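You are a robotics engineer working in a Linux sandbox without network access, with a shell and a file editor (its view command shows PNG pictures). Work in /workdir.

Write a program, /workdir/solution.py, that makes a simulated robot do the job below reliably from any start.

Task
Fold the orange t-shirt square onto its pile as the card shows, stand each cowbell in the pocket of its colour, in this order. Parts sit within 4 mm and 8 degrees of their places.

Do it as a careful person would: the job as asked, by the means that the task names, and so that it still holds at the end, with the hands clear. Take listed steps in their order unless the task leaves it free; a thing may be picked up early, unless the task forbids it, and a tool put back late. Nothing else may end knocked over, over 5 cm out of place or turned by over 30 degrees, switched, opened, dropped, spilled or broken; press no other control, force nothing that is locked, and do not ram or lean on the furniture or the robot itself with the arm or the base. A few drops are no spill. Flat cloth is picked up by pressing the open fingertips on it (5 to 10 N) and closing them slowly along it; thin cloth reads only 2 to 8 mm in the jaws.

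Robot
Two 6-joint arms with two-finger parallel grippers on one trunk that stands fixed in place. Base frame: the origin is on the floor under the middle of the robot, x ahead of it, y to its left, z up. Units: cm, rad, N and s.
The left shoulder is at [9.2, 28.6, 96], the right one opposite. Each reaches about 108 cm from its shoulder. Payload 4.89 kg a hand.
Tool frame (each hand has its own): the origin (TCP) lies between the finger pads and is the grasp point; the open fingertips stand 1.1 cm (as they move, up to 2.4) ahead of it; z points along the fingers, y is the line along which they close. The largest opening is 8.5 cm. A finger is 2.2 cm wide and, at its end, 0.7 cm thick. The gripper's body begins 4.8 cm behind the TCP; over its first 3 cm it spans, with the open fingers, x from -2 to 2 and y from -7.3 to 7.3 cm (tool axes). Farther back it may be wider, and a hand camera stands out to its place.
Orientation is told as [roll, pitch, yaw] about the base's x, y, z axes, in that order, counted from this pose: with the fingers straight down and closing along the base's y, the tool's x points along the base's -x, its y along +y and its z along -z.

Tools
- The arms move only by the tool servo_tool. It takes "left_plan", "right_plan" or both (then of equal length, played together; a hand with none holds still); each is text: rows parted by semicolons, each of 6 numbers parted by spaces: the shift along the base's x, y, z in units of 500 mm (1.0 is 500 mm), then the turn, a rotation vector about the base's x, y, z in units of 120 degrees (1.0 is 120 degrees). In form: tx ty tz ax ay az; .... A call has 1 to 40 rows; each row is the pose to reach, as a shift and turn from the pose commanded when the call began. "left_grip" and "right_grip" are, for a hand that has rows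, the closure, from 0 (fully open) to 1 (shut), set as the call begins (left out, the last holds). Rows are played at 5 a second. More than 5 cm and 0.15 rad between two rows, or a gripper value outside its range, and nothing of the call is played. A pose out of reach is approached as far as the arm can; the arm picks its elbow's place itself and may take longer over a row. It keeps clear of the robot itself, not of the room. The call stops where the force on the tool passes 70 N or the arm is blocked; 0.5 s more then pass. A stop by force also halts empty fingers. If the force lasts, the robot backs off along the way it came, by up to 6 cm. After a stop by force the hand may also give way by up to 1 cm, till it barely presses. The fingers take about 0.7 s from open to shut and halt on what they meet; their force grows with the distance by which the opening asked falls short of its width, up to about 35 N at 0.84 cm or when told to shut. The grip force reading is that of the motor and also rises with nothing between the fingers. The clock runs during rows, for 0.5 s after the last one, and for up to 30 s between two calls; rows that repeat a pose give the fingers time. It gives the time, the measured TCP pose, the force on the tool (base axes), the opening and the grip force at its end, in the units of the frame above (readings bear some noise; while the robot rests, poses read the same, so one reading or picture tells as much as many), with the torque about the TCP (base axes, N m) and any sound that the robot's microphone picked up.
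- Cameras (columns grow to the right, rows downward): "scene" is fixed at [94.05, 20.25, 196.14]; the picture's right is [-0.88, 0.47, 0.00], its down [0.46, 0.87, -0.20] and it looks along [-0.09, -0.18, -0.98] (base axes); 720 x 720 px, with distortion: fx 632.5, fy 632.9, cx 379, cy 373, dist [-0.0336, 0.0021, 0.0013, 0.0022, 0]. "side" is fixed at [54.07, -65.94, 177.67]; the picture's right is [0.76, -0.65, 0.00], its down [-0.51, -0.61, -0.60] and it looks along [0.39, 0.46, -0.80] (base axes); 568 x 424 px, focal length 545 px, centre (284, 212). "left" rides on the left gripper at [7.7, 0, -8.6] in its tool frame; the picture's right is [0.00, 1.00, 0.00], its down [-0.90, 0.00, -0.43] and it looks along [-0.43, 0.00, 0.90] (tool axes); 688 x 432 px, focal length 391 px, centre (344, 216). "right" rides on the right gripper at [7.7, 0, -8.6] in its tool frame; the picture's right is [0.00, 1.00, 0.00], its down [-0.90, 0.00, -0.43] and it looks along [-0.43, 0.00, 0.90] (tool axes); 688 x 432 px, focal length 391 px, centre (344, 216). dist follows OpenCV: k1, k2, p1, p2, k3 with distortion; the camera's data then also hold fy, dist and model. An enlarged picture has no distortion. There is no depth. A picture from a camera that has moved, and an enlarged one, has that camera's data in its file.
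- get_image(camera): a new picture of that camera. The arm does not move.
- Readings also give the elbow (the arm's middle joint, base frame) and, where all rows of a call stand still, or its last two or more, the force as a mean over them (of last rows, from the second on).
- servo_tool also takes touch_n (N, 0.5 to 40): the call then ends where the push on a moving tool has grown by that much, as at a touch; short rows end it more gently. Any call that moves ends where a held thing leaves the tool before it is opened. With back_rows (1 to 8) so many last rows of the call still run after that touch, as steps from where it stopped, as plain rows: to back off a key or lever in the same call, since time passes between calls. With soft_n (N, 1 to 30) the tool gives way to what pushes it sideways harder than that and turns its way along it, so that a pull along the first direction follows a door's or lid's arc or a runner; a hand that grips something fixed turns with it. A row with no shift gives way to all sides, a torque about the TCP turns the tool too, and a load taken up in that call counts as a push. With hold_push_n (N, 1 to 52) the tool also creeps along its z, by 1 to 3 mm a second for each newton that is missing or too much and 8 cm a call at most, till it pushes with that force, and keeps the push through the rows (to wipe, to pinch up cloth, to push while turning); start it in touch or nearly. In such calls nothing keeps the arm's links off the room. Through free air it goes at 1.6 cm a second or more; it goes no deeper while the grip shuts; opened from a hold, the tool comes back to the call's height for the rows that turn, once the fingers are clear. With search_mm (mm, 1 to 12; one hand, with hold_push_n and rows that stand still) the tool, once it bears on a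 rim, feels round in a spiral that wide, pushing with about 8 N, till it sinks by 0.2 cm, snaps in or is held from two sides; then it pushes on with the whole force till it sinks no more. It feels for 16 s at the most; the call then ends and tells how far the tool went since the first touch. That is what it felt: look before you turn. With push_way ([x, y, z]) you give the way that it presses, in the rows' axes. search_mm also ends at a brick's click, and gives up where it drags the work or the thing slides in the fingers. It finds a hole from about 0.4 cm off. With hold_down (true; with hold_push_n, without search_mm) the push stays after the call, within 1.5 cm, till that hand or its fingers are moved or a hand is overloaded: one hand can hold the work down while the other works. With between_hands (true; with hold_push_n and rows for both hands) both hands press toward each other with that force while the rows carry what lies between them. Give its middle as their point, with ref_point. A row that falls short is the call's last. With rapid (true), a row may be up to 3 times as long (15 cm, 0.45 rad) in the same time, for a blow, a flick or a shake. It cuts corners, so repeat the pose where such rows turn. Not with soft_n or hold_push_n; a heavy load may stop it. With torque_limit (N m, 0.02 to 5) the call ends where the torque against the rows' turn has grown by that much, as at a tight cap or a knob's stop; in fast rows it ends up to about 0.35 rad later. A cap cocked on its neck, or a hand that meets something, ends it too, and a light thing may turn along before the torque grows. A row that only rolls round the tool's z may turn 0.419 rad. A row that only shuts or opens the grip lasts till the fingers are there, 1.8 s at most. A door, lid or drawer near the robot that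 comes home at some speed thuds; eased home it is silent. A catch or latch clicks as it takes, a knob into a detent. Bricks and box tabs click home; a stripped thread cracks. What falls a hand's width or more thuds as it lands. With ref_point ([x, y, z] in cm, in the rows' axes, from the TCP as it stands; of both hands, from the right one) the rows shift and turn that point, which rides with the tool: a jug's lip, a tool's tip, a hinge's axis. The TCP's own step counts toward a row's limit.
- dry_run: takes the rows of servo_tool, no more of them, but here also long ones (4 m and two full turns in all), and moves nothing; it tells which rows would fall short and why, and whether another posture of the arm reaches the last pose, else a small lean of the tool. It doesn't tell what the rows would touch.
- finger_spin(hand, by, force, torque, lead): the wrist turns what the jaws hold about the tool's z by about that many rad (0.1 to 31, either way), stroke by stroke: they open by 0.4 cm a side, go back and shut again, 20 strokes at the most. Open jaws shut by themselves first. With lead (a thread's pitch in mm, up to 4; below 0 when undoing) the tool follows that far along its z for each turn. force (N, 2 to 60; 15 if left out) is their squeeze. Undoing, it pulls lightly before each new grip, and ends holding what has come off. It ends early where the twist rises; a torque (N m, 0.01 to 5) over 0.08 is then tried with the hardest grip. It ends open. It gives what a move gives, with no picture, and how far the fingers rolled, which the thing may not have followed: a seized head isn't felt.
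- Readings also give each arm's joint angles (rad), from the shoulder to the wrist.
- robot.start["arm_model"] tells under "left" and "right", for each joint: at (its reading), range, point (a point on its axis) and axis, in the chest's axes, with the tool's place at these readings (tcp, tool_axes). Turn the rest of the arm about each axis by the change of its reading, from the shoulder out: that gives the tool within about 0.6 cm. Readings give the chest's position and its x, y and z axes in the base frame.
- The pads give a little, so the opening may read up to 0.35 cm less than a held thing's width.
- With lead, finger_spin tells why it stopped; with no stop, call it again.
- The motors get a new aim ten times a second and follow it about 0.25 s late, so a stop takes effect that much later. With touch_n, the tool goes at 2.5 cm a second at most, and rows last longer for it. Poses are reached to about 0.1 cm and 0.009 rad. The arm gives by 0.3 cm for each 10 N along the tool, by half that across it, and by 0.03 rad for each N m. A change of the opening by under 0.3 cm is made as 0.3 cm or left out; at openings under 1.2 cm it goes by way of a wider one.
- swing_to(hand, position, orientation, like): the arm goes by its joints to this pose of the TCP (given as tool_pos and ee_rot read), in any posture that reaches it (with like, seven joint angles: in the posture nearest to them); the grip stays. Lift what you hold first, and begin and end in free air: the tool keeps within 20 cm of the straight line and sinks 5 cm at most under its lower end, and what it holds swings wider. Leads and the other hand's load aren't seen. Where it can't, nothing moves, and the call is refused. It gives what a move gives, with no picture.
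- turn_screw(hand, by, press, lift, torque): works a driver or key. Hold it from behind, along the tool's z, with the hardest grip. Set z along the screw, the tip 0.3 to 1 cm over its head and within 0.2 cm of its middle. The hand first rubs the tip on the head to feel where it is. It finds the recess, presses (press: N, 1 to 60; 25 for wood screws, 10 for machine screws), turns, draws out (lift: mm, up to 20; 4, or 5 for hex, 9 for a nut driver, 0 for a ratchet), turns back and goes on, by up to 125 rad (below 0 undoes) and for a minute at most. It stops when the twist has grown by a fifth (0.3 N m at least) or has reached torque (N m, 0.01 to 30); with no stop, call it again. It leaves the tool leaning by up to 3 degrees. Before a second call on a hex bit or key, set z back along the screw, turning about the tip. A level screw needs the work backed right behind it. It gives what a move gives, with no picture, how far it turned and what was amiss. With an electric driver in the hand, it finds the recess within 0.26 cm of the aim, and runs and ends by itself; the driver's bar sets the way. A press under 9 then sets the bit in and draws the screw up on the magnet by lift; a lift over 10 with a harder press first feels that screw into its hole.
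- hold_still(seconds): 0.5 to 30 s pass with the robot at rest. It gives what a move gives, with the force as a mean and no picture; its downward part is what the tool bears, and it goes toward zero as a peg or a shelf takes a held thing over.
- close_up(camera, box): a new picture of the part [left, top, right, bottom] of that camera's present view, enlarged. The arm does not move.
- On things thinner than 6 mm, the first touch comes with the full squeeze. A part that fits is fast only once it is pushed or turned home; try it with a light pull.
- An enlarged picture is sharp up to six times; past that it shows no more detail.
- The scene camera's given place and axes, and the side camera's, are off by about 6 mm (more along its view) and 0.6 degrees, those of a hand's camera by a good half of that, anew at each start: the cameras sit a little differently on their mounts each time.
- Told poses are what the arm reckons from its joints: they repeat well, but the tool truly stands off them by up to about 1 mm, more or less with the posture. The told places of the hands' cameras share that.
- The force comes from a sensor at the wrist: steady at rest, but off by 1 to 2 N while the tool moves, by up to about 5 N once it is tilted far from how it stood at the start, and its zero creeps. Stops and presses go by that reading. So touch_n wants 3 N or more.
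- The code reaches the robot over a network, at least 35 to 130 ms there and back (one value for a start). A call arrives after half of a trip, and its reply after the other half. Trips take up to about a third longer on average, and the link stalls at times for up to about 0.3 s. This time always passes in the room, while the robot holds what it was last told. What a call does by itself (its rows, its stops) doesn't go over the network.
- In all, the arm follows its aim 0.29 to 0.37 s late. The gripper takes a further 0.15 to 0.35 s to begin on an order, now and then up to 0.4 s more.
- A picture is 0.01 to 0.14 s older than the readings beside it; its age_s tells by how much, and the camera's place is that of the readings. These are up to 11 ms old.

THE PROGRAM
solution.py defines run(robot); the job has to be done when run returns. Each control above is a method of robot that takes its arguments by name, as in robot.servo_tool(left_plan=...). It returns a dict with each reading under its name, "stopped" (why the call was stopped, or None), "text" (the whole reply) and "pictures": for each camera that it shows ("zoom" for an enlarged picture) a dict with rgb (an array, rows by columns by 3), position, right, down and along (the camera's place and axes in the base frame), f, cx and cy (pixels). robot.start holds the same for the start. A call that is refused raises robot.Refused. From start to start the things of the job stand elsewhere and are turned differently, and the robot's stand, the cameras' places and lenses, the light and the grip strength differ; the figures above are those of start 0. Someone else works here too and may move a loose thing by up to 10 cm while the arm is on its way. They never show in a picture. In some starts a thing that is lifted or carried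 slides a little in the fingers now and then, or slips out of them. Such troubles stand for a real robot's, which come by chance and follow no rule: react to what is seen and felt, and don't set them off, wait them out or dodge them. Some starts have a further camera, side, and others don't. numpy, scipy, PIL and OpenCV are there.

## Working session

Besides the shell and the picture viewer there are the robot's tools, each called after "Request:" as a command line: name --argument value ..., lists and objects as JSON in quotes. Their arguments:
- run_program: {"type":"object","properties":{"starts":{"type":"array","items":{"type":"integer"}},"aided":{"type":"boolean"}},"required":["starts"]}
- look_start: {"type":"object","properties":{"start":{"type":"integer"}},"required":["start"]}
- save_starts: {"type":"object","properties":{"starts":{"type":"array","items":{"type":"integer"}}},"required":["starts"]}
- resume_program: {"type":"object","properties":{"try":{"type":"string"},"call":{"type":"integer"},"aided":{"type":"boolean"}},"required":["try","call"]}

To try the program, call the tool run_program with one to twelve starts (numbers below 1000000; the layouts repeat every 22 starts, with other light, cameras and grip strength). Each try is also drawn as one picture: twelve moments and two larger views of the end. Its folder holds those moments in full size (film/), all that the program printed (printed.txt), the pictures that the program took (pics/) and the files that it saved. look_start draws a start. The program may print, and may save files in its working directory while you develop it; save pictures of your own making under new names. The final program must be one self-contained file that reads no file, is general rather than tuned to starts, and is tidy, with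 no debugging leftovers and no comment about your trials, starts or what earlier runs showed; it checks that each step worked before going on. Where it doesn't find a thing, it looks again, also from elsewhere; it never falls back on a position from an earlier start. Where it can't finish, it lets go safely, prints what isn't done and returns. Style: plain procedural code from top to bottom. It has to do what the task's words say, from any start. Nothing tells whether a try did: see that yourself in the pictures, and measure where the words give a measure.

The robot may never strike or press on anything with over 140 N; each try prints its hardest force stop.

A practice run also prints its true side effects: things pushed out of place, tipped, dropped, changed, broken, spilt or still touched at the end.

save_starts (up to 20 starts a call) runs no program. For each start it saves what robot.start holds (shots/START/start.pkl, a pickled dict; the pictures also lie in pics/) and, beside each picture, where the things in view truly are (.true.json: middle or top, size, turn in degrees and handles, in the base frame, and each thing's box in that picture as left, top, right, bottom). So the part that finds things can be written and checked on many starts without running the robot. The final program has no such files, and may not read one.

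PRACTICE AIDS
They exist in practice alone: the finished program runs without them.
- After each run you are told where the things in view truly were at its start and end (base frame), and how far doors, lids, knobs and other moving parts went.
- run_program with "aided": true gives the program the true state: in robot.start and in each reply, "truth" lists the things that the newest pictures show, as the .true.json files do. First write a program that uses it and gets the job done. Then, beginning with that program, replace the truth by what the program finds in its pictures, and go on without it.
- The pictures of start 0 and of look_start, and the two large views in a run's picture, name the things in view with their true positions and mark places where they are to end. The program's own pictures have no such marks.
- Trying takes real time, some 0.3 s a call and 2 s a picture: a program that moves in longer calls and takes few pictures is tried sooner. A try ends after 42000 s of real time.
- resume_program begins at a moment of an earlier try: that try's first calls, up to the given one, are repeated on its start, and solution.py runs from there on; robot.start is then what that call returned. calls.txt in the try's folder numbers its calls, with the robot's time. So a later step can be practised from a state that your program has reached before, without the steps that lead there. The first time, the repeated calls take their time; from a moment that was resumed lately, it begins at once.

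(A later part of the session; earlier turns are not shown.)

```bash
cd /workdir; ls; wc -l src/*; cat build.sh
```

```text
__pycache__
aud.sh
build.sh
dev_util.py
dl.py
exp
lg.py
mock.py
mock2.py
mont.py
old
par.sh
pics
py.sh
rows.py
runs
shots
solution.py
src
start0
tmp
   324 src/a_base.py
   220 src/b_see.py
   319 src/c_find.py
   430 src/d_things.py
   467 src/e_shirt.py
    67 src/f_run.py
    12 src/x_bells.py
    48 src/x_full.py
    54 src/x_log.py
    26 src/x_pile.py
    41 src/x_survey.py
    68 src/z_dev.py
  2076 total
#!/bin/bash
cd /workdir; CORE="src/a_base.py src/b_see.py src/c_find.py src/d_things.py src/e_shirt.py src/f_run.py"
if [ "$1" = final ]; then cat $CORE > solution.py; else cat $CORE src/z_dev.py src/x_log.py src/$1.py > solution.py; fi
python3 -m py_compile solution.py && wc -l solution.py
```

```bash
cd /workdir; cat src/a_base.py
```

```text
"""Folds the orange t-shirt onto its pile, then stands each cowbell in its pocket.

All places are in the table's frame, in cm: the origin is the front left corner of
the top, x runs away from the robot, y to the left (so the table lies at y < 0) and
z up. Angles are in degrees. A pose is a pair of TCP position and rotation matrix.
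"""
import itertools

import cv2
import numpy as np
from scipy.spatial.transform import Rotation

HANDS = ("left", "right")
SIDE = {"left": 1.0, "right": -1.0}
UP = np.array([0.0, 0.0, 1.0])
FINGERS_DOWN = np.diag([-1.0, 1.0, -1.0])
CAMERA_MOUNT = np.array([7.7, 0.0, -8.6])
OPEN = 8.5
TRAVEL_HEIGHT = 17.0
# Balls that cover the gripper's body, its fingers and the camera: x, y, z in the tool's frame, and radius.
GRIPPER_BALLS = np.array([(0, 4.7, -5.5, 2.6), (0, -4.7, -5.5, 2.6), (0, 3, 0, 1.8), (0, -3, 0, 1.8), (7.7, 0, -9.5, 2.8)])

TABLE_TOP = 74.0
TABLE_DEPTH, TABLE_WIDTH, TABLE_RIM = 68.0, 123.0, 1.8
BOARD_HALF = np.array([3.32, 13.5])
POCKET_PITCH, POCKET_FLOOR, POCKET_RIM = 5.4, 1.8, 2.4
FOLDED = np.array([22.0, 18.0])
PILE_HEIGHT = 4.1
COLOURS = ("gold", "silver", "red", "green", "blue")

# Colours as (log red/green, log blue/green), counted from those of the table top.
CHROMA = {"gold": (0.45, -1.25), "silver": (0.20, -0.15), "red": (1.40, -0.27), "green": (-0.55, -0.70),
          "blue": (-0.38, 0.48), "cloth": (0.82, -0.70), "wood": (0.52, -0.58)}

# What the program knows: the robot, its last reply, the table's frame, the commanded
# poses, each camera's corrections and the places of the things.
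state = {}


class Trouble(Exception):
    """A step has failed in a way that the program cannot mend."""


# ---------------------------------------------------------------- geometry

def heading(angle):
    return np.array([np.cos(np.radians(angle)), np.sin(np.radians(angle))])


def bearing(vector):
    return np.degrees(np.arctan2(vector[1], vector[0]))


def wrap(angle, period=360.0):
    return (angle + period / 2) % period - period / 2


def unit(vector):
    return vector / max(np.linalg.norm(vector), 1e-9)


def about_z(angle):
    cos, sin = heading(angle)
    return np.array([[cos, -sin, 0.0], [sin, cos, 0.0], [0.0, 0.0, 1.0]])


def leaning(angle, toward):
    """The rotation that swings fingers pointing down by this angle toward a bearing."""
    axis = np.array([*heading(toward - 90), 0.0])
    return Rotation.from_rotvec(axis * np.radians(angle)).as_matrix()


def grip_turn(yaw, lean=0.0):
    """Fingers closing across the bearing yaw and leaning toward it, so both tips stay level."""
    return leaning(lean, yaw) @ about_z(yaw) @ FINGERS_DOWN


def tips_ahead(width):
    """How far the fingertips stand ahead of the TCP at this opening."""
    return np.sqrt(32.5 - (width / 2 - 0.6) ** 2) - 3.27


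def tips_at(place, height, turn, width=0.0):
    """The pose that has the fingertips at this place and height."""
    return np.array([place[0], place[1], height]) - turn[:, 2] * tips_ahead(width), turn


def tips_of(pose, width=0.0):
    return pose[0] + pose[1][:, 2] * tips_ahead(width)


def shifted(pose, shift):
    return pose[0] + shift, pose[1]


def carried(pose, start, end):
    """Where a pose gets to when it rides along from the pose start to the pose end."""
    turn = end[1] @ start[1].T
    return end[0] + turn @ (pose[0] - start[0]), turn @ pose[1]


def lean_of(turn):
    return np.degrees(np.arccos(np.clip(-turn[2, 2], -1, 1)))


def angle_between(pose, other):
    return np.degrees(Rotation.from_matrix(pose[1] @ other[1].T).magnitude())


def pieces(corners, closed=False, length=0.3):
    """A line through these corners, cut into short pieces."""
    corners = np.array([*corners, *corners[:closed]], float)
    run = np.concatenate([[0], np.cumsum(np.linalg.norm(np.diff(corners, axis=0), axis=1))])
    marks = np.linspace(0, run[-1], int(run[-1] / length) + 2)
    points = np.stack([np.interp(marks, run, corners[:, i]) for i in range(3)], 1)
    return np.stack([points[:-1], points[1:]], 1)


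def to_segment(points, start, end):
    """Distance of each point from a line segment."""
    along = end - start
    share = np.clip((points - start) @ along / max(along @ along, 1e-9), 0, 1)
    return np.linalg.norm(points - start - share[..., None] * along, axis=-1)


def to_rectangle(points, middle, yaw, half):
    """Distance of each point from a rectangle; negative inside."""
    local = np.abs((points - middle) @ np.stack([heading(yaw), heading(yaw + 90)], 1)) - half
    return np.linalg.norm(np.maximum(local, 0), axis=-1) + np.minimum(local.max(-1), 0)


# ---------------------------------------------------------------- the arms

def posture(hand, pose):
    """The reach to spare (cm), the wrist's roll and the arm's bearing at a pose."""
    position, turn = pose
    wrist = position - 24.2 * turn[:, 2] - state["shoulder"][hand]
    arm = bearing(wrist) + SIDE[hand] * np.degrees(np.arcsin(min(1, 13.4 / np.hypot(*wrist[:2]))))
    link = unit(np.cross(turn[:, 2], [*heading(arm + 90), 0]))
    joint = wrist - 10 * link
    spare = 81.65 - np.hypot(joint[:2] @ heading(arm), joint[2])
    return spare, bearing([-turn[:, 0] @ link, -turn[:, 1] @ link]), arm


def reaches(hand, pose, margin=1.0):
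    spare, roll, _ = posture(hand, pose)
    return spare > margin and abs(roll) < 168


def within_reach(hand, pose):
    """The pose, leaned about the fingertips toward the arm's longest stretch as far as its length demands."""
    tips = tips_of(pose)
    stretched = leaning(60, bearing(tips - state["shoulder"][hand])) @ -UP
    axis = unit(np.cross(pose[1][:, 2], stretched))
    for angle in np.arange(0, np.arccos(min(1.0, pose[1][:, 2] @ stretched)) + 0.01, 0.035):
        leaned = tips_at(tips, tips[2], Rotation.from_rotvec(axis * angle).as_matrix() @ pose[1])
        if posture(hand, leaned)[0] > 0.8:
            break
    return leaned


def extra_lean(hand, pose):
    return angle_between(pose, within_reach(hand, pose))


def arm_balls(hand, pose):
    """Balls that cover an arm from the shoulder to the fingertips."""
    position, turn = pose
    shoulder, left = state["shoulder"][hand], np.array([*heading(posture(hand, pose)[2] + 90), 0])
    wrist = position - 24.2 * turn[:, 2]
    joint = wrist - 10 * unit(np.cross(turn[:, 2], left))
    chord = joint + 12.7 * SIDE[hand] * left - shoulder
    elbow = shoulder + chord / 2 + unit(np.cross(chord, left)) * np.sqrt(max(0, 40.85 ** 2 - chord @ chord / 4))
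    links = pieces([elbow, shoulder + chord, joint, wrist, position - 8 * turn[:, 2]], length=2.0)[:, 1]
    upper = np.vstack([np.linspace(shoulder, elbow, 8) - 14 * SIDE[hand] * left, elbow - 7 * SIDE[hand] * left, elbow])
    return np.vstack([np.insert(upper, 3, 6.0, 1), np.insert(links, 3, 4.5, 1),
                      np.column_stack([position + GRIPPER_BALLS[:, :3] @ turn.T, GRIPPER_BALLS[:, 3]])])


def arms_apart(poses):
    """The gap between the two arms when the hands have these poses."""
    left, right = (arm_balls(hand, poses[hand]) for hand in HANDS)
    return (np.linalg.norm(left[:, None, :3] - right[:, :3], axis=-1) - left[:, 3:] - right[:, 3]).min()


def least_gap(stations):
    return min(arms_apart({hand: within_reach(hand, station[hand]) for hand in HANDS}) for station in stations)


def unrolled(hand, pose):
    """A pose as position, lean vector and a yaw that is continuous over the wrist's range."""
    lean, toward = lean_of(pose[1]), bearing(pose[1][:, 2])
    yaw = bearing((leaning(lean, toward).T @ pose[1] @ FINGERS_DOWN)[:, 0])
    _, roll, arm = posture(hand, pose)
    return np.array([*pose[0], *(lean * heading(toward)), arm + roll + wrap(yaw - arm - roll)])


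def rolled(numbers):
    lean = numbers[3:5]
    return numbers[:3], leaning(np.linalg.norm(lean), bearing(lean)) @ about_z(numbers[5]) @ FINGERS_DOWN


def measured(hand):
    reply = state["reply"]
    turn = Rotation.from_euler("xyz", reply[hand + "_ee_rot"]).as_matrix() @ FINGERS_DOWN
    return state["axes"].T @ (reply[hand + "_tool_pos"] - state["origin"]), state["axes"].T @ turn


def opening(hand):
    return state["reply"][hand + "_gripper_width"]


def push_up(hand):
    return state["reply"][hand + "_contact_force"][2]


def tension():
    """How hard what both hands hold pulls them toward each other."""
    apart = state["axes"] @ unit(state["aim"]["left"][0] - state["aim"]["right"][0])
    return np.subtract(state["reply"]["right_contact_force"], state["reply"]["left_contact_force"]) @ apart / 2


def play(rows, widths=None, **options):
    """Plays poses row by row, for one hand or both. Tells whether they ran to their end."""
    for hand, width in (widths or {}).items():
        options[hand + "_grip"] = float(np.clip(1 - width / OPEN, 0, 1))
    for first in range(0, len(next(iter(rows.values()))), 40):
        for hand, poses in rows.items():
            position, turn = state["aim"][hand]
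            options[hand + "_plan"] = "; ".join(
                " ".join("%.5f" % value for value in (
                    *state["axes"] @ (p - position) / 50,
                    *state["axes"] @ Rotation.from_matrix(r @ turn.T).as_rotvec() / np.radians(120)))
                for p, r in poses[first:first + 40])
            state["aim"][hand] = poses[first:first + 40][-1]
        reply = state["reply"] = state["robot"].servo_tool(**options)
        astray = any(np.linalg.norm(measured(hand)[0] - state["aim"][hand][0]) > 1.5 for hand in rows)
        if reply["stopped"] or astray or "hold_push_n" in options:
            state["aim"].update({hand: measured(hand) for hand in rows})
            if reply["stopped"] or (astray and "hold_push_n" not in options):
                return False
    return True


def rows_through(stations, step):
    """Rows from the commanded poses through stations; each station holds a pose for each moving hand."""
    rows = {hand: [] for hand in stations[0]}
    here = {hand: unrolled(hand, state["aim"][hand]) for hand in rows}
    for station in stations:
        there = {hand: unrolled(hand, within_reach(hand, station[hand])) for hand in rows}
        gaps = [there[hand] - here[hand] for hand in rows]
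        count = int(np.ceil(max(0.5, *(np.linalg.norm(gap[:3]) / step for gap in gaps),
                                *((np.linalg.norm(gap[3:5]) + abs(gap[5])) / 8.3 for gap in gaps))))
        for hand, gap in zip(rows, gaps):
            rows[hand] += [rolled(here[hand] + gap * (k + 1) / count) for k in range(count)]
        here = there
    return rows


def move_through(stations, widths=None, step=4.5, hold=0, **options):
    """Takes one hand or both through stations, and holds the last one for so many rows."""
    return play({hand: poses + poses[-1:] * hold for hand, poses in rows_through(stations, step).items()}, widths, **options)


def move(hand, poses, **options):
    return move_through([{hand: pose} for pose in poses], **options)


def set_fingers(widths, rows=2):
    return play({hand: [state["aim"][hand]] * rows for hand in widths}, widths)


def raised(pose, height=TRAVEL_HEIGHT):
    return shifted(pose, UP * max(0.0, height - tips_of(pose)[2]))


def backed(pose, distance):
    return shifted(pose, -pose[1][:, 2] * distance)


def resting(hand):
    """A pose in front of the hand's own shoulder, clear of the other arm."""
    forward = bearing(state["axes"][0])
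    return tips_at(state["shoulder"][hand][:2] + 44 * heading(forward + 12 * SIDE[hand]), 27, grip_turn(forward))


def nearer_hand(place):
    return min(HANDS, key=lambda hand: np.linalg.norm(place - state["shoulder"][hand][:2]) - 6 * SIDE[hand])


def safe_route(start, end):
    """The stations between two pairs of poses that keep the arms apart: none, by turns, or drawn back toward rest."""
    def drawn_back(poses):
        return {hand: shifted(pose, 16 * unit(resting(hand)[0] - pose[0])) for hand, pose in poses.items()}

    def gap(route):
        rows = rows_through([start, *route, end], 3.0)
        return min(arms_apart(dict(zip(rows, pair))) for pair in zip(*rows.values()))

    rest = {hand: resting(hand) for hand in HANDS}
    routes = ([], [drawn_back(start)], [drawn_back(end)], *([dict(start, **{hand: end[hand]})] for hand in HANDS),
              [drawn_back(start), drawn_back(end)], *([dict(start, **{hand: rest[hand]}), dict(end, **{hand: rest[hand]})] for hand in HANDS), [rest])
    enough = min(5.0, arms_apart(state["aim"]) - 0.5, arms_apart(end) - 0.5)
    for route in routes:
        if gap(route) > enough:
            return route
    return max(routes, key=gap)


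def travel(goals, widths=None, hold=1):
    """Takes empty hands to poses: up, across above all things, and down. A hand with no goal goes to rest."""
    goals = {hand: goals.get(hand, resting(hand)) for hand in HANDS}
    for detour, height in (([], TRAVEL_HEIGHT), ([{hand: resting(hand) for hand in HANDS}], TRAVEL_HEIGHT - 6)):
        start = {hand: raised(pose) for hand, pose in state["aim"].items()}
        end = {hand: within_reach(hand, raised(pose, height)) for hand, pose in goals.items()}
        if widths and min(tips_of(pose)[2] for pose in state["aim"].values()) < 7:
            move_through([start])
        if move_through([start, *(detour or safe_route(start, end)), end, goals], widths, hold=hold):
            # A stop or a push leaves the robot's own aim a little off the one kept here; in free air the reading tells it.
            for hand in HANDS:
                if np.linalg.norm(measured(hand)[0] - state["aim"][hand][0]) > 0.25:
                    state["aim"][hand] = measured(hand)
            return
    raise Trouble("an arm cannot get to where it is needed")
```

```bash
cd /workdir; cat src/b_see.py src/c_find.py
```

```text
# ---------------------------------------------------------------- pictures

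def in_table_frame(picture, camera):
    """A picture's data in the table's frame. A hand's camera is placed by what it saw of its fingers."""
    shot = dict(picture, camera=camera, position=state["axes"].T @ (picture["position"] - state["origin"]))
    for name in ("right", "down", "along"):
        shot[name] = state["axes"].T @ picture[name]
    if camera in state["mount"]:
        position, turn = measured(camera)
        shot["position"] = position + turn @ state["mount"][camera]
    return shot


def take(camera):
    """A new picture from a hand. Its first ones also calibrate that camera."""
    picture = state["robot"].get_image(camera=camera)["pictures"][camera]
    if camera not in state["mount"] and opening(camera) > OPEN - 0.2:
        note_mount(camera, picture)
    if camera not in state["tint"]:
        note_tint(in_table_frame(picture, camera), (30, -60), (28, 58))
    return in_table_frame(picture, camera)


def pixels(shot, points):
    """Where points fall in a picture, as column and row."""
    ray = points - shot["position"]
    depth = np.maximum(ray @ shot["along"], 1e-3)
    x, y = np.clip(ray @ shot["right"] / depth, -3, 3), np.clip(ray @ shot["down"] / depth, -3, 3)
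    if shot.get("dist") is not None:
        k1, k2, p1, p2, k3 = shot["dist"]
        r2 = x * x + y * y
        gain = 1 + k1 * r2 + k2 * r2 ** 2 + k3 * r2 ** 3
        x, y = x * gain + 2 * p1 * x * y + p2 * (r2 + 2 * x * x), y * gain + p1 * (r2 + 2 * y * y) + 2 * p2 * x * y
    return np.stack([shot["f"] * x + shot["cx"] - 0.5, shot.get("fy", shot["f"]) * y + shot["cy"] - 0.5], -1)


def plan_view(shot, middle, half, height=0.0, scale=6):
    """A picture redrawn as a map of the plane at this height; x runs down the rows, y along the columns."""
    half = np.broadcast_to(half, 2)
    axes = [middle[i] - half[i] + np.arange(int(2 * half[i] * scale) + 1) / scale for i in (0, 1)]
    places = np.stack(np.meshgrid(*axes, indexing="ij"), -1)
    where = pixels(shot, np.dstack([places, np.full(places.shape[:2], height)])).astype(np.float32)
    clear = np.ones(shot["rgb"].shape[:2], np.uint8)
    if shot["camera"] in HANDS:
        for side in (-1, 1):
            fingers = np.array([(0.28, 0.25), (0.32, 0.13), (0.44, 0.13), (0.72, 0.38), (1.0, 0.44), (1.0, 0.6), (0.42, 0.6)])
            cv2.fillPoly(clear, [(fingers * (side, 1) * shot["f"] + (shot["cx"], shot["cy"])).astype(np.int32)], 0)
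    rgb = cv2.remap(cv2.GaussianBlur(shot["rgb"], (0, 0), 0.8), where, None, cv2.INTER_LINEAR)
    logs = np.log(rgb.astype(np.float32) + 3)
    eye = shot["position"]
    return {"rgb": rgb, "places": places, "scale": scale, "light": logs.mean(-1),
            "behind": eye[:2] + (places - eye[:2]) * eye[2] / (eye[2] - height),
            "seen": cv2.remap(clear, where, None, cv2.INTER_NEAREST) > 0,
            "chroma": logs[..., ::2] - logs[..., 1:2] - state["tint"].get(shot["camera"], 0.0)}


def note_tint(shot, middle, half):
    """Takes the table top, the bluest large thing in view, as a camera's colour reference."""
    state["tint"].pop(shot["camera"], None)
    view = plan_view(shot, middle, half, scale=2)
    chroma = view["chroma"][view["seen"] & (view["light"] > np.log(45))]
    if len(chroma) < 100:
        raise Trouble("the table is not in view")
    blueness = 2 * chroma[:, 1] - chroma[:, 0]
    low, high = np.percentile(blueness, [85, 96])
    tint = np.median(chroma[(blueness >= low) & (blueness <= high)], 0)
    state["tint"][shot["camera"]] = np.median(chroma[np.linalg.norm(chroma - tint, axis=1) < 0.15], 0)


def opened(mask, size):
    disc = cv2.getStructuringElement(cv2.MORPH_ELLIPSE, (int(size) | 1, int(size) | 1))
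    return cv2.morphologyEx(mask.astype(np.uint8), cv2.MORPH_OPEN, disc) > 0


def grown(mask, size):
    disc = cv2.getStructuringElement(cv2.MORPH_ELLIPSE, (int(size) | 1, int(size) | 1))
    return cv2.dilate(mask.astype(np.uint8), disc) > 0


def blobs(mask, least):
    """The connected parts of a mask with at least so many pixels, largest first."""
    _, labels, stats, _ = cv2.connectedComponentsWithStats(mask.astype(np.uint8))
    return [labels == i + 1 for i in np.argsort(-stats[1:, 4]) if stats[i + 1, 4] >= least]


def edge_field(shot):
    """For each pixel the edge's strength (0 to 1) and its direction, as a vector at twice the angle."""
    if "edges" not in shot:
        logs = np.log(cv2.GaussianBlur(shot["rgb"].astype(np.float32), (0, 0), 1.1) + 12)
        light = logs.mean(-1, keepdims=True)
        channels = light + 2.0 * (logs - light)
        dx, dy = (cv2.Sobel(channels, -1, *order) / 8 for order in ((1, 0), (0, 1)))
        field = np.dstack([(dy * dy - dx * dx).mean(-1), (-2 * dx * dy).mean(-1)])
        strength = np.linalg.norm(field, axis=-1, keepdims=True) ** 0.5 + 1e-6
        shot["edges"] = field / strength / (strength + 0.05)
    return shot["edges"]


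def edge_match(shot, outline, shifts):
    """How well an outline, under each of the shifts, lies on the picture's edges."""
    ends = pixels(shot, outline)
    run = (ends[:, 1] - ends[:, 0]) @ (1, 1j)
    way = run ** 2 / (np.abs(run) ** 2 + 1e-9)
    weight = np.abs(run) * np.all((ends[:, 0] > 0) & (ends[:, 0] < shot["rgb"].shape[1::-1]), 1)
    weight /= max(weight.sum(), 0.4 * np.abs(run).sum())
    found = cv2.remap(edge_field(shot), pixels(shot, outline.mean(1) + shifts[:, None]).astype(np.float32), None, cv2.INTER_LINEAR)
    return found[..., 0] @ (way.real * weight) + found[..., 1] @ (way.imag * weight)


def grid(span, step, dimensions=2):
    marks = np.arange(-round(span / step), round(span / step) + 1) * step
    return np.stack(np.meshgrid(*[marks] * dimensions, *[[0.0]] * (3 - dimensions)), -1).reshape(-1, 3)


def best_fit(shot, outline_at, place, yaws, span, step):
    """The score, place and yaw at which an outline fits best, searched first widely and then finely."""
    best = (-1.0, place, 0.0)
    for _ in range(3):
        shifts = grid(span, step)
        for yaw in yaws:
            scores = edge_match(shot, outline_at(place, yaw), shifts)
            if scores.max() > best[0]:
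                best = scores.max(), place + shifts[np.argmax(scores), :2], yaw
        score, place, yaw = best
        span, step, yaws = step, step / 2.5, yaw + (yaws[1] - yaws[0]) * np.array([-0.8, -0.4, 0, 0.4, 0.8])
        best = (-1.0, place, yaw)
    return score, place, yaw


def note_mount(hand, picture):
    """Finds where a hand's camera really sits, from the edges of the open fingers in its picture."""
    turn = state["axes"] @ measured(hand)[1]
    shot = dict(picture, position=CAMERA_MOUNT, **{name: turn.T @ picture[name] for name in ("right", "down", "along")})
    lines = ([(1.1, 4.44, 1.0), (1.1, 4.44, -2.65)], [(1.1, 4.96, 1.0), (1.1, 4.96, -2.65), (1.1, 4.44, -2.65)],
             [(1.1, 4.96, 1.1), (1.1, 4.26, 1.1)], [(-1.0, 4.26, 0.6), (-1.0, 4.26, -1.85)],
             [(0.8, 4.26, 1.02), (-0.7, 4.26, 1.02)])
    outline = np.vstack([pieces(np.multiply(line, (1, side, 1))) for line in lines for side in (-1, 1)])
    shift = np.zeros(3)
    for span, step in ((1.2, 0.1), (0.14, 0.02)):
        shifts = shift + grid(span, step, 3)
        scores = edge_match(shot, outline, shifts)
        shift = shifts[np.argmax(scores)]
    if scores.max() > 0.5:
        state["mount"][hand] = CAMERA_MOUNT - shift


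def look_pose(hand, place, distance, slant=15.0, yaw=None):
    """A pose whose camera sees the place from this distance, in the picture's free upper half."""
    if yaw is None:
        yaw = bearing(place - state["shoulder"][hand][:2])
    for slant in np.arange(slant, 60, 3):
        turn = grip_turn(yaw, slant - 17)
        eye = np.array([*(place - distance * np.sin(np.radians(slant)) * heading(yaw)),
                        distance * np.cos(np.radians(slant))])
        pose = eye - turn @ CAMERA_MOUNT, turn
        if posture(hand, pose)[0] > 1.5:
            break
    return pose


def look(place, distance, slant=15.0, yaw=None, hand=None):
    """A picture of a place, by default from the nearer hand; the other hand gets out of the way."""
    place = np.asarray(place, float)
    hand = hand or nearer_hand(place)
    travel({hand: look_pose(hand, place, distance, slant, yaw)}, {hand: OPEN})
    return take(hand)


# ---------------------------------------------------------------- the table

def top_and_rim(view):
    """The table's blue top, and whatever is as warm in colour as its wooden rim."""
    top = view["seen"] & (np.linalg.norm(view["chroma"], axis=-1) < 0.2) & (view["light"] > np.log(30))
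    return opened(top, 1.5 * view["scale"]), view["seen"] & (view["chroma"][..., 0] > 0.3)


def table_edge(view, axis):
    """Where the table's front edge (axis 0) or left end (axis 1) lies, and how many cm of it show."""
    top, rim = top_and_rim(view)
    inward, gap = (1, -1)[axis], round(0.6 * view["scale"])
    counts = (np.roll(top, -inward * gap, axis) & np.roll(rim, inward * gap, axis)).sum(1 - axis)
    counts[:gap + 1] = counts[-gap - 1:] = 0
    best = np.argmax(counts)
    near = slice(max(best - 2 * gap, 0), best + 2 * gap + 1)
    offsets = view["places"].mean(1 - axis)[near, axis]
    return np.average(offsets, weights=counts[near] + 1e-6) - inward * TABLE_RIM, counts[best] / view["scale"]


def set_frame(corner, angle):
    state["origin"], state["axes"] = np.array([*corner, TABLE_TOP]), about_z(angle)
    state["shoulder"] = {hand: state["axes"].T @ ((6.0, 42.0 * SIDE[hand], 96.0) - state["origin"]) for hand in HANDS}
    state["aim"] = {hand: measured(hand) for hand in HANDS}


def shift_frame(shift):
    set_frame((state["origin"] + state["axes"] @ (*shift, 0))[:2], bearing(state["axes"][:, 0]))


def find_table(picture):
    """Sets the frame roughly, from the scene camera's picture. Tells whether the table's corner was found."""
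    set_frame((0.0, 0.0), 0.0)
    shot = in_table_frame(picture, "scene")
    note_tint(shot, (85, -15), (55, 75))
    view = plan_view(shot, (90, -15), (75, 115), scale=3)
    top, rim = top_and_rim(view)
    edges = view["places"][grown(top, 3) & ~top & grown(rim, 5)]

    def sharpness(angle):
        return sum(np.sum(np.histogram(edges @ heading(angle + turn), np.arange(-220, 220, 0.7))[0] ** 2.0)
                   for turn in (0, 90))

    angle = max(np.arange(0, 90, 0.25), key=sharpness)
    spread = view["places"][blobs(top, 1)[0]]
    set_frame((0.0, 0.0), min(angle, angle - 90, key=lambda depth: np.std(spread @ heading(depth))))
    view = plan_view(in_table_frame(picture, "scene"), (45, -10), (75, 110), scale=4)
    (front, front_length), (end, end_length) = table_edge(view, 0), table_edge(view, 1)
    shift_frame((front, end))
    return front_length > 30 and end_length > 11



def on_table(places, margin=0.0):
    middle = np.array([TABLE_DEPTH, -TABLE_WIDTH]) / 2
    return to_rectangle(places, middle, 0.0, np.abs(middle)) < -margin


def nearest_colour(chroma, names):
    """For each chroma, the index of the name that it resembles most."""
    return np.linalg.norm(chroma[..., None, :] - np.array([CHROMA[name] for name in names]), axis=-1).argmin(-1)


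def chroma_inside(shot, corners):
    """The colour of the part of a picture that these points span. Its palest pixels, the glare, don't count."""
    mask = np.zeros(shot["rgb"].shape[:2], np.uint8)
    cv2.fillConvexPoly(mask, cv2.convexHull(pixels(shot, corners).astype(np.int32)), 1)
    if not mask.any():
        return np.zeros(2)
    rgb = shot["rgb"][mask > 0] + 3.0
    chroma = np.log(rgb[:, ::2] / rgb[:, 1:2]) - state["tint"][shot["camera"]]
    return np.median(chroma[np.argsort(-np.linalg.norm(chroma, axis=1))[:len(chroma) // 2 + 1]], 0)


# ---------------------------------------------------------------- finding the board

def box(middle, yaw, half, height):
    corners = np.array([(1, 1), (-1, 1), (-1, -1), (1, -1)]) * half @ about_z(yaw)[:2, :2].T + middle
    return np.column_stack([corners, np.full(4, height)])


def pocket_place(board, index):
    return board[0] + (index - 2) * POCKET_PITCH * heading(board[1] + 90)


def board_outline(place, yaw):
    lines = [box(place, yaw, BOARD_HALF, POCKET_FLOOR)]
    for index in range(5):
        lines += [box(pocket_place((place, yaw), index), yaw, half, POCKET_RIM) for half in ((2.4, 1.79), (2.0, 1.42))]
    return np.vstack([pieces(line, True, 0.5) for line in lines])


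def fit_board(shot, board, span):
    """The board's middle and yaw (across its length) near a guess, or None."""
    score, place, yaw = best_fit(shot, board_outline, board[0], board[1] + np.arange(-3, 4) * 2.0, span, 0.2)
    return (place, yaw) if score > 0.33 else None


def spot_board(shot):
    """Searches a picture for the board, a bar that is not coloured like the table. Also tells whether both its ends show."""
    view = plan_view(shot, (30, -45), (40, 55), 2.0, 2)
    odd = (view["seen"] & on_table(view["places"], -1) & (np.linalg.norm(view["chroma"], axis=-1) > 0.22)).astype(np.float32)
    window = grid(16, 0.5)[:, 1::-1].reshape(65, 65, 2)
    best = (0.0,)
    for yaw in range(0, 180, 5):
        gap = to_rectangle(window, np.zeros(2), yaw, BOARD_HALF)
        inside, around = gap < -0.3, (gap > 0.5) & (gap < 2.5)
        scores = cv2.filter2D(odd, -1, (inside / inside.sum() - around / around.sum()).astype(np.float32))
        if scores.max() > best[0]:
            best = scores.max(), view["places"].reshape(-1, 2)[scores.argmax()], yaw
    board = fit_board(shot, best[1:], 2.0) if best[0] > 0.5 else None
    return board, board is not None and view["seen"][to_rectangle(view["places"], *board, BOARD_HALF + (0, 3)) < 0].mean() > 0.96


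def pocket_colours(shot, board):
    """The pockets' colours along the board, or None unless they are the five of the bells."""
    chroma = [chroma_inside(shot, box(pocket_place(board, index), board[1], (1.5, 1.0), 2.1)) for index in range(5)]
    names = [COLOURS[index] for index in nearest_colour(np.array(chroma), COLOURS)]
    return names if len(set(names)) == 5 else None


# ---------------------------------------------------------------- finding the bells

def bell_rings():
    """Points on the bell's mouth, shoulder and crown; x is its long side and z runs up to its loop."""
    angles = np.radians(np.arange(0, 360, 15))
    oval = np.column_stack([np.sign(part) * np.abs(part) ** 0.59 for part in (np.cos(angles), np.sin(angles))] + [np.ones(24)])
    return np.vstack([oval * ring for ring in ((1.81, 1.25, 0.0), (1.42, 0.99, 4.0), (1.24, 0.88, 4.4))])


BELL_BODY = bell_rings()
BELL_LOOP = np.array([(-0.86, 0, 4.5), (-0.86, 0, 5.52), (-0.61, 0, 5.77), (0.61, 0, 5.77), (0.86, 0, 5.52), (0.86, 0, 4.5)])
# A bell rests on its mouth, its broad side or its narrow side: for each, its turn and the height of its mouth's middle.
RESTS = [(Rotation.from_euler("zy", angles, degrees=True).as_matrix(), height)
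         for angles, height in (((0, 0), 0.0), ((90, 94), 1.25), ((0, 96), 1.81))]


def bell_pose(place, yaw, floor=0.0, rest=0):
    """The pose of the middle of the mouth of a bell that rests at this place."""
    turn = about_z(yaw) @ RESTS[rest][0]
    return np.array([*(place - 2.95 * turn[:2, 2]), floor + RESTS[rest][1]]), turn


def bell_place(pose):
    return pose[0][:2] + 2.95 * pose[1][:2, 2]


def rest_of(pose):
    return int(np.argmax(np.abs(pose[1][2, ::-1])))


def floor_of(pose):
    return pose[0][2] - RESTS[rest_of(pose)][1]


def stands(pose):
    return rest_of(pose) == 0


def bell_outline(shot, pose):
    body, loop = (points @ pose[1].T + pose[0] for points in (BELL_BODY, BELL_LOOP))
    hull = cv2.convexHull(pixels(shot, body).astype(np.float32), returnPoints=False)[:, 0]
    wire = pieces(loop)
    across = np.cross(wire[:, 1] - wire[:, 0], wire[:, 0] - shot["position"])
    across = 0.15 * (across / np.linalg.norm(across, axis=1, keepdims=True))[:, None]
    crown = [pieces(body[-24:], True)] if stands(pose) else []
    return np.vstack([pieces(body[hull], True), wire + across, wire - across, *crown])


def bell_colour(shot, pose):
    core = (BELL_BODY * (0.7, 0.7, 0.8) + (0, 0, 0.6)) @ pose[1].T + pose[0]
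    names = (*COLOURS, "cloth")
    return names[nearest_colour(chroma_inside(shot, core), names)]


def fit_resting(shot, place, span, floor, rest):
    score, place, yaw = best_fit(shot, lambda at, yaw: bell_outline(shot, bell_pose(at, yaw, floor, rest)),
                                 place, np.arange(0, 360 if rest else 180, 15.0), span, 0.2)
    return score, bell_pose(place, yaw, floor, rest)


def fit_bell(shot, place, span, floor=0.0, before=0):
    """The score and pose of the bell that fits best near a place; in doubt it rests as it did before."""
    fits = [fit_resting(shot, place, span, floor, rest) for rest in range(len(RESTS))]
    return max(fits, key=lambda fit: fit[0] * (1.0 if rest_of(fit[1]) == before else 0.85))


def spot_bell(shot, colour, middle, half):
    """Searches a part of the table for a bell: tries its outline on each patch that has its colour."""
    view = plan_view(shot, middle, half, 2.2, 4)
    to_board = to_rectangle(view["places"], *state["board"], BOARD_HALF)
    free = ~grown(~view["seen"], 5) & on_table(view["places"], -1) & (to_board > 0.6)
    kinds = nearest_colour(view["chroma"], CHROMA)
    patches = kinds == COLOURS.index(colour)
    if colour == "silver":
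        ground = cv2.medianBlur((view["light"] * 40).astype(np.uint8), 31) / 40
        patches &= ~grown(opened(~patches, 3), 5)
        patches &= (np.abs(view["light"] - ground) > 0.25) | (view["chroma"][..., 0] > 0.13)
    before = rest_of(state["bells"][colour]) if colour in state["bells"] else 0
    fits = [fit_bell(shot, view["places"][patch].mean(0), 1.8, before=before)
            for patch in blobs(grown(opened(patches & free, 2), 3), 18)[:5]]
    fits = [fit for fit in fits if fit[0] > 0.38 and bell_colour(shot, fit[1]) == colour]
    return max(fits, key=lambda fit: fit[0], default=(0.0, None))


# ---------------------------------------------------------------- finding cloth

def cloth_mask(view):
    """Where a view shows orange cloth, its print included."""
    red, blue, scale = view["chroma"][..., 0], view["chroma"][..., 1], view["scale"]
    inland = on_table(view["behind"], TABLE_RIM + 0.7) & view["seen"]
    warm = (red > 0.42) & (blue < -0.3) & (inland | (red + blue / 3 > 0.4))
    orange = opened(warm & view["seen"] & (nearest_colour(view["chroma"], ("cloth", "gold", "red")) == 0), 0.5 * scale)
    if orange.any():
        pale = (red > 0.25) & (red + blue > 0.04) & (view["light"] > np.median(view["light"][orange]) + 0.3)
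        orange |= opened(pale, 0.4 * scale) & grown(orange, 6 * scale)
    gaps = ~grown(~grown(orange, 5 * scale), 5 * scale)
    printed = (np.linalg.norm(view["chroma"], axis=-1) > 0.17) & inland
    return opened(orange | opened(gaps & printed, 0.5 * scale), 0.5 * scale)


def outline_of(view, mask):
    contour = max(cv2.findContours(mask.astype(np.uint8), cv2.RETR_EXTERNAL, cv2.CHAIN_APPROX_NONE)[0], key=len)[:, 0]
    return view["places"][contour[:, 1], contour[:, 0]]


def rectangle_of(outline, near_yaw=0.0):
    """The smallest rectangle round an outline as middle, yaw and half sizes; of its four yaws, the nearest."""
    yaw = near_yaw + wrap(cv2.minAreaRect(outline.astype(np.float32))[2] - near_yaw, 90)
    local = outline @ about_z(yaw)[:2, :2]
    return about_z(yaw)[:2, :2] @ (local.max(0) + local.min(0)) / 2, yaw, np.ptp(local, axis=0) / 2


def cloth_bodies(shot):
    """The outlines of the bulky pieces of cloth in a picture, largest first."""
    view = plan_view(shot, (21, -75), (24, 48), 3.0, 3)
    mask = cloth_mask(view)
    for hole in blobs(~mask, 1)[1:]:
        mask |= hole
    return [outline_of(view, part) for part in blobs(opened(mask, 9 * 3), 120 * 9)]


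def shirt_outline(shot, middle, half, height):
    """The outline of the loose shirt, or None."""
    view = plan_view(shot, middle, half, height, 6)
    places = view["places"]
    apart = (to_rectangle(places, *state["pile"]) > 0.8) & (to_rectangle(places, *state["board"], BOARD_HALF) > 1.0)
    parts = blobs(opened(cloth_mask(view) & apart, 7), 150 * 36)
    return outline_of(view, parts[0]) if parts else None


def heap_ends(outline):
    """The corner of the sleeve that sticks out beside the heap's deepest notch, and the tip opposite to it."""
    hull = np.sort(cv2.convexHull(outline.astype(np.float32), returnPoints=False)[:, 0])
    bays = [np.take(outline, range(a, b + 1), 0, mode="wrap") for a, b in zip(hull, [*hull[1:], hull[0] + len(outline)])]
    bay = max(bays, key=lambda points: to_segment(points, points[0], points[-1]).sum())
    middle = outline.mean(0)
    sleeve = max(bay[0], bay[-1], key=lambda end: wrap(bearing(end - middle) - bearing(bay.mean(0) - middle)))
    axis = bearing(middle - sleeve)
    return outline[np.argmin(outline @ heading(axis - 15))], outline[np.argmax(outline @ heading(axis + 12))]


def pile_rectangle(shot, middle, height):
    """The pile's top as a rectangle whose yaw points from the print to the collar, or None."""
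    view = plan_view(shot, middle, 26, height - 0.8, 5)
    mask = cloth_mask(view)
    if "packet" in state:
        mask &= to_rectangle(view["behind"], *state["packet"]) > 0.3
    for hole in blobs(~mask, 1)[1:]:
        mask |= hole
    parts = [rectangle_of(outline_of(view, part)) for part in blobs(opened(mask, 9 * 5), 250 * 25)]
    if not parts:
        return None
    middle, yaw, half = min(parts, key=lambda part: np.linalg.norm(part[0] - middle))
    inside = to_rectangle(view["places"], middle, yaw, half) < -1.5
    printed = view["places"][inside & (view["chroma"][..., 0] < 0.4)]
    yaws = yaw + np.array([0, 180]) + 90 * (half[1] > half[0])
    away = middle - printed.mean(0) if len(printed) else heading(0)
    return middle, wrap(max(yaws, key=lambda angle: away @ heading(angle))), np.sort(half)[::-1]


# ---------------------------------------------------------------- surveys

def spot_bell_on_board(shot, colour):
    fits = [fit_bell(shot, pocket_place(state["board"], index), 3.0, POCKET_RIM - 0.3) for index in range(5)]
    fits = [fit for fit in fits if fit[0] > 0.38 and bell_colour(shot, fit[1]) == colour]
    return max(fits, key=lambda fit: fit[0], default=(0.0, None))


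def examine_bell(colour, place):
    """The pose of a bell that has fallen. From one side a standing bell can look like a lying one, so two views have to agree."""
    outward = bearing(place - state["shoulder"][nearer_hand(place)][:2])
    shots = [look(place, 30, 20, outward + turn) for turn in (-45, 45)]
    to_board = to_rectangle(place, *state["board"], BOARD_HALF)
    options = []
    for floor, rest in itertools.product([0.0] * int(to_board > -2) + [POCKET_RIM - 0.3] * int(to_board < 2), range(len(RESTS))):
        fits = [fit_resting(shot, place, 2.6, floor, rest) for shot in shots]
        scores = [score * (bell_colour(shot, pose) == colour) for shot, (score, pose) in zip(shots, fits)]
        options.append((sum(scores) - 0.15 * min(2.0, np.linalg.norm(fits[0][1][0] - fits[1][1][0])), fits[np.argmax(scores)][1]))
    return max(options, key=lambda option: option[0])[1]


def survey(shot=None):
    """Finds the board and every bell that isn't in its pocket, from further viewpoints while one is missing."""
    views = [((16, -24), 54, 0.0), ((42, -24), 50, 0.0), ((18, -56), 50, None), ((10, -12), 36, None),
             ((10, -38), 36, None), ((30, -12), 36, None), ((30, -38), 36, None), ((22, -85), 50, None)]
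    if state["astray"]:
        views.insert(1, (state["board"][0], 34, None))
    board, bells = None, {}
    for index, (place, distance, yaw) in enumerate(views):
        if index or shot is None:
            shot = look(place, distance, yaw=yaw)
        if board is None:
            board, whole = spot_board(shot)
            if not whole or "pockets" not in state and not pocket_colours(shot, board):
                if board is not None and index < 4:
                    views.insert(index + 1, (board[0], 44 + 3 * index, None))
                board = None
                continue
            note_board(shot, board)
            bells = {colour: pocket_pose(colour) for colour in state["seated"]}
        for colour in set(COLOURS) - set(bells):
            score, pose = spot_bell(shot, colour, place, (30, 40))
            beside = pose is not None and to_rectangle(bell_place(pose), *state["board"], BOARD_HALF) < 7
            if colour in state["astray"] and (beside or pose is None and distance < 40):
                pose = max((score, pose), spot_bell_on_board(shot, colour), key=lambda fit: fit[0])[1]
            if pose is not None:
                bells[colour] = pose
        if len(bells) == len(COLOURS):
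            break
    if board is None:
        raise Trouble("the board with the pockets cannot be found")
    state["bells"] = {colour: examine_bell(colour, bell_place(pose)) if colour in state["astray"] else pose for colour, pose in bells.items()}


def note_board(shot, board):
    """Keeps the board's pose, always counted from the same end, and on first sight its pockets' colours."""
    if "pockets" in state:
        board = board[0], state["board"][1] + wrap(board[1] - state["board"][1], 180)
    else:
        state["pockets"] = pocket_colours(shot, board)
    state["board"] = board


def pocket_pose(colour):
    return bell_pose(pocket_place(state["board"], state["pockets"].index(colour)), state["board"][1], POCKET_FLOOR)


def survey_cloth():
    """Finds the pile and the loose shirt; the pile is the bigger of the two."""
    for place, distance in (((20, -80), 54), ((18, -70), 60), ((22, -95), 50)):
        bodies = cloth_bodies(look(place, distance, yaw=0.0, hand="right"))
        if len(bodies) >= 2:
            state["pile"], state["heap"] = rectangle_of(bodies[0]), bodies[1]
            return
    raise Trouble("the shirt and its pile cannot be found")


def first_survey():
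    """Finds the table, puts the frame on its corner as a hand's camera sees it, and finds the things."""
    if not find_table(state["robot"].start["pictures"]["scene"]):
        travel({})
        if not find_table(state["robot"].get_image(camera="scene")["pictures"]["scene"]):
            raise Trouble("the table cannot be found")
    shot = look((16, -24), 54, yaw=0.0)
    edges = table_edge(plan_view(shot, (0, -25), (7, 22)), 0), table_edge(plan_view(shot, (22, 0), (18, 7)), 1)
    shift = np.array([offset if length > 12 else 0.0 for offset, length in edges])
    shift_frame(shift)
    survey(dict(shot, position=shot["position"] - (*shift, 0)))
    survey_cloth()
```

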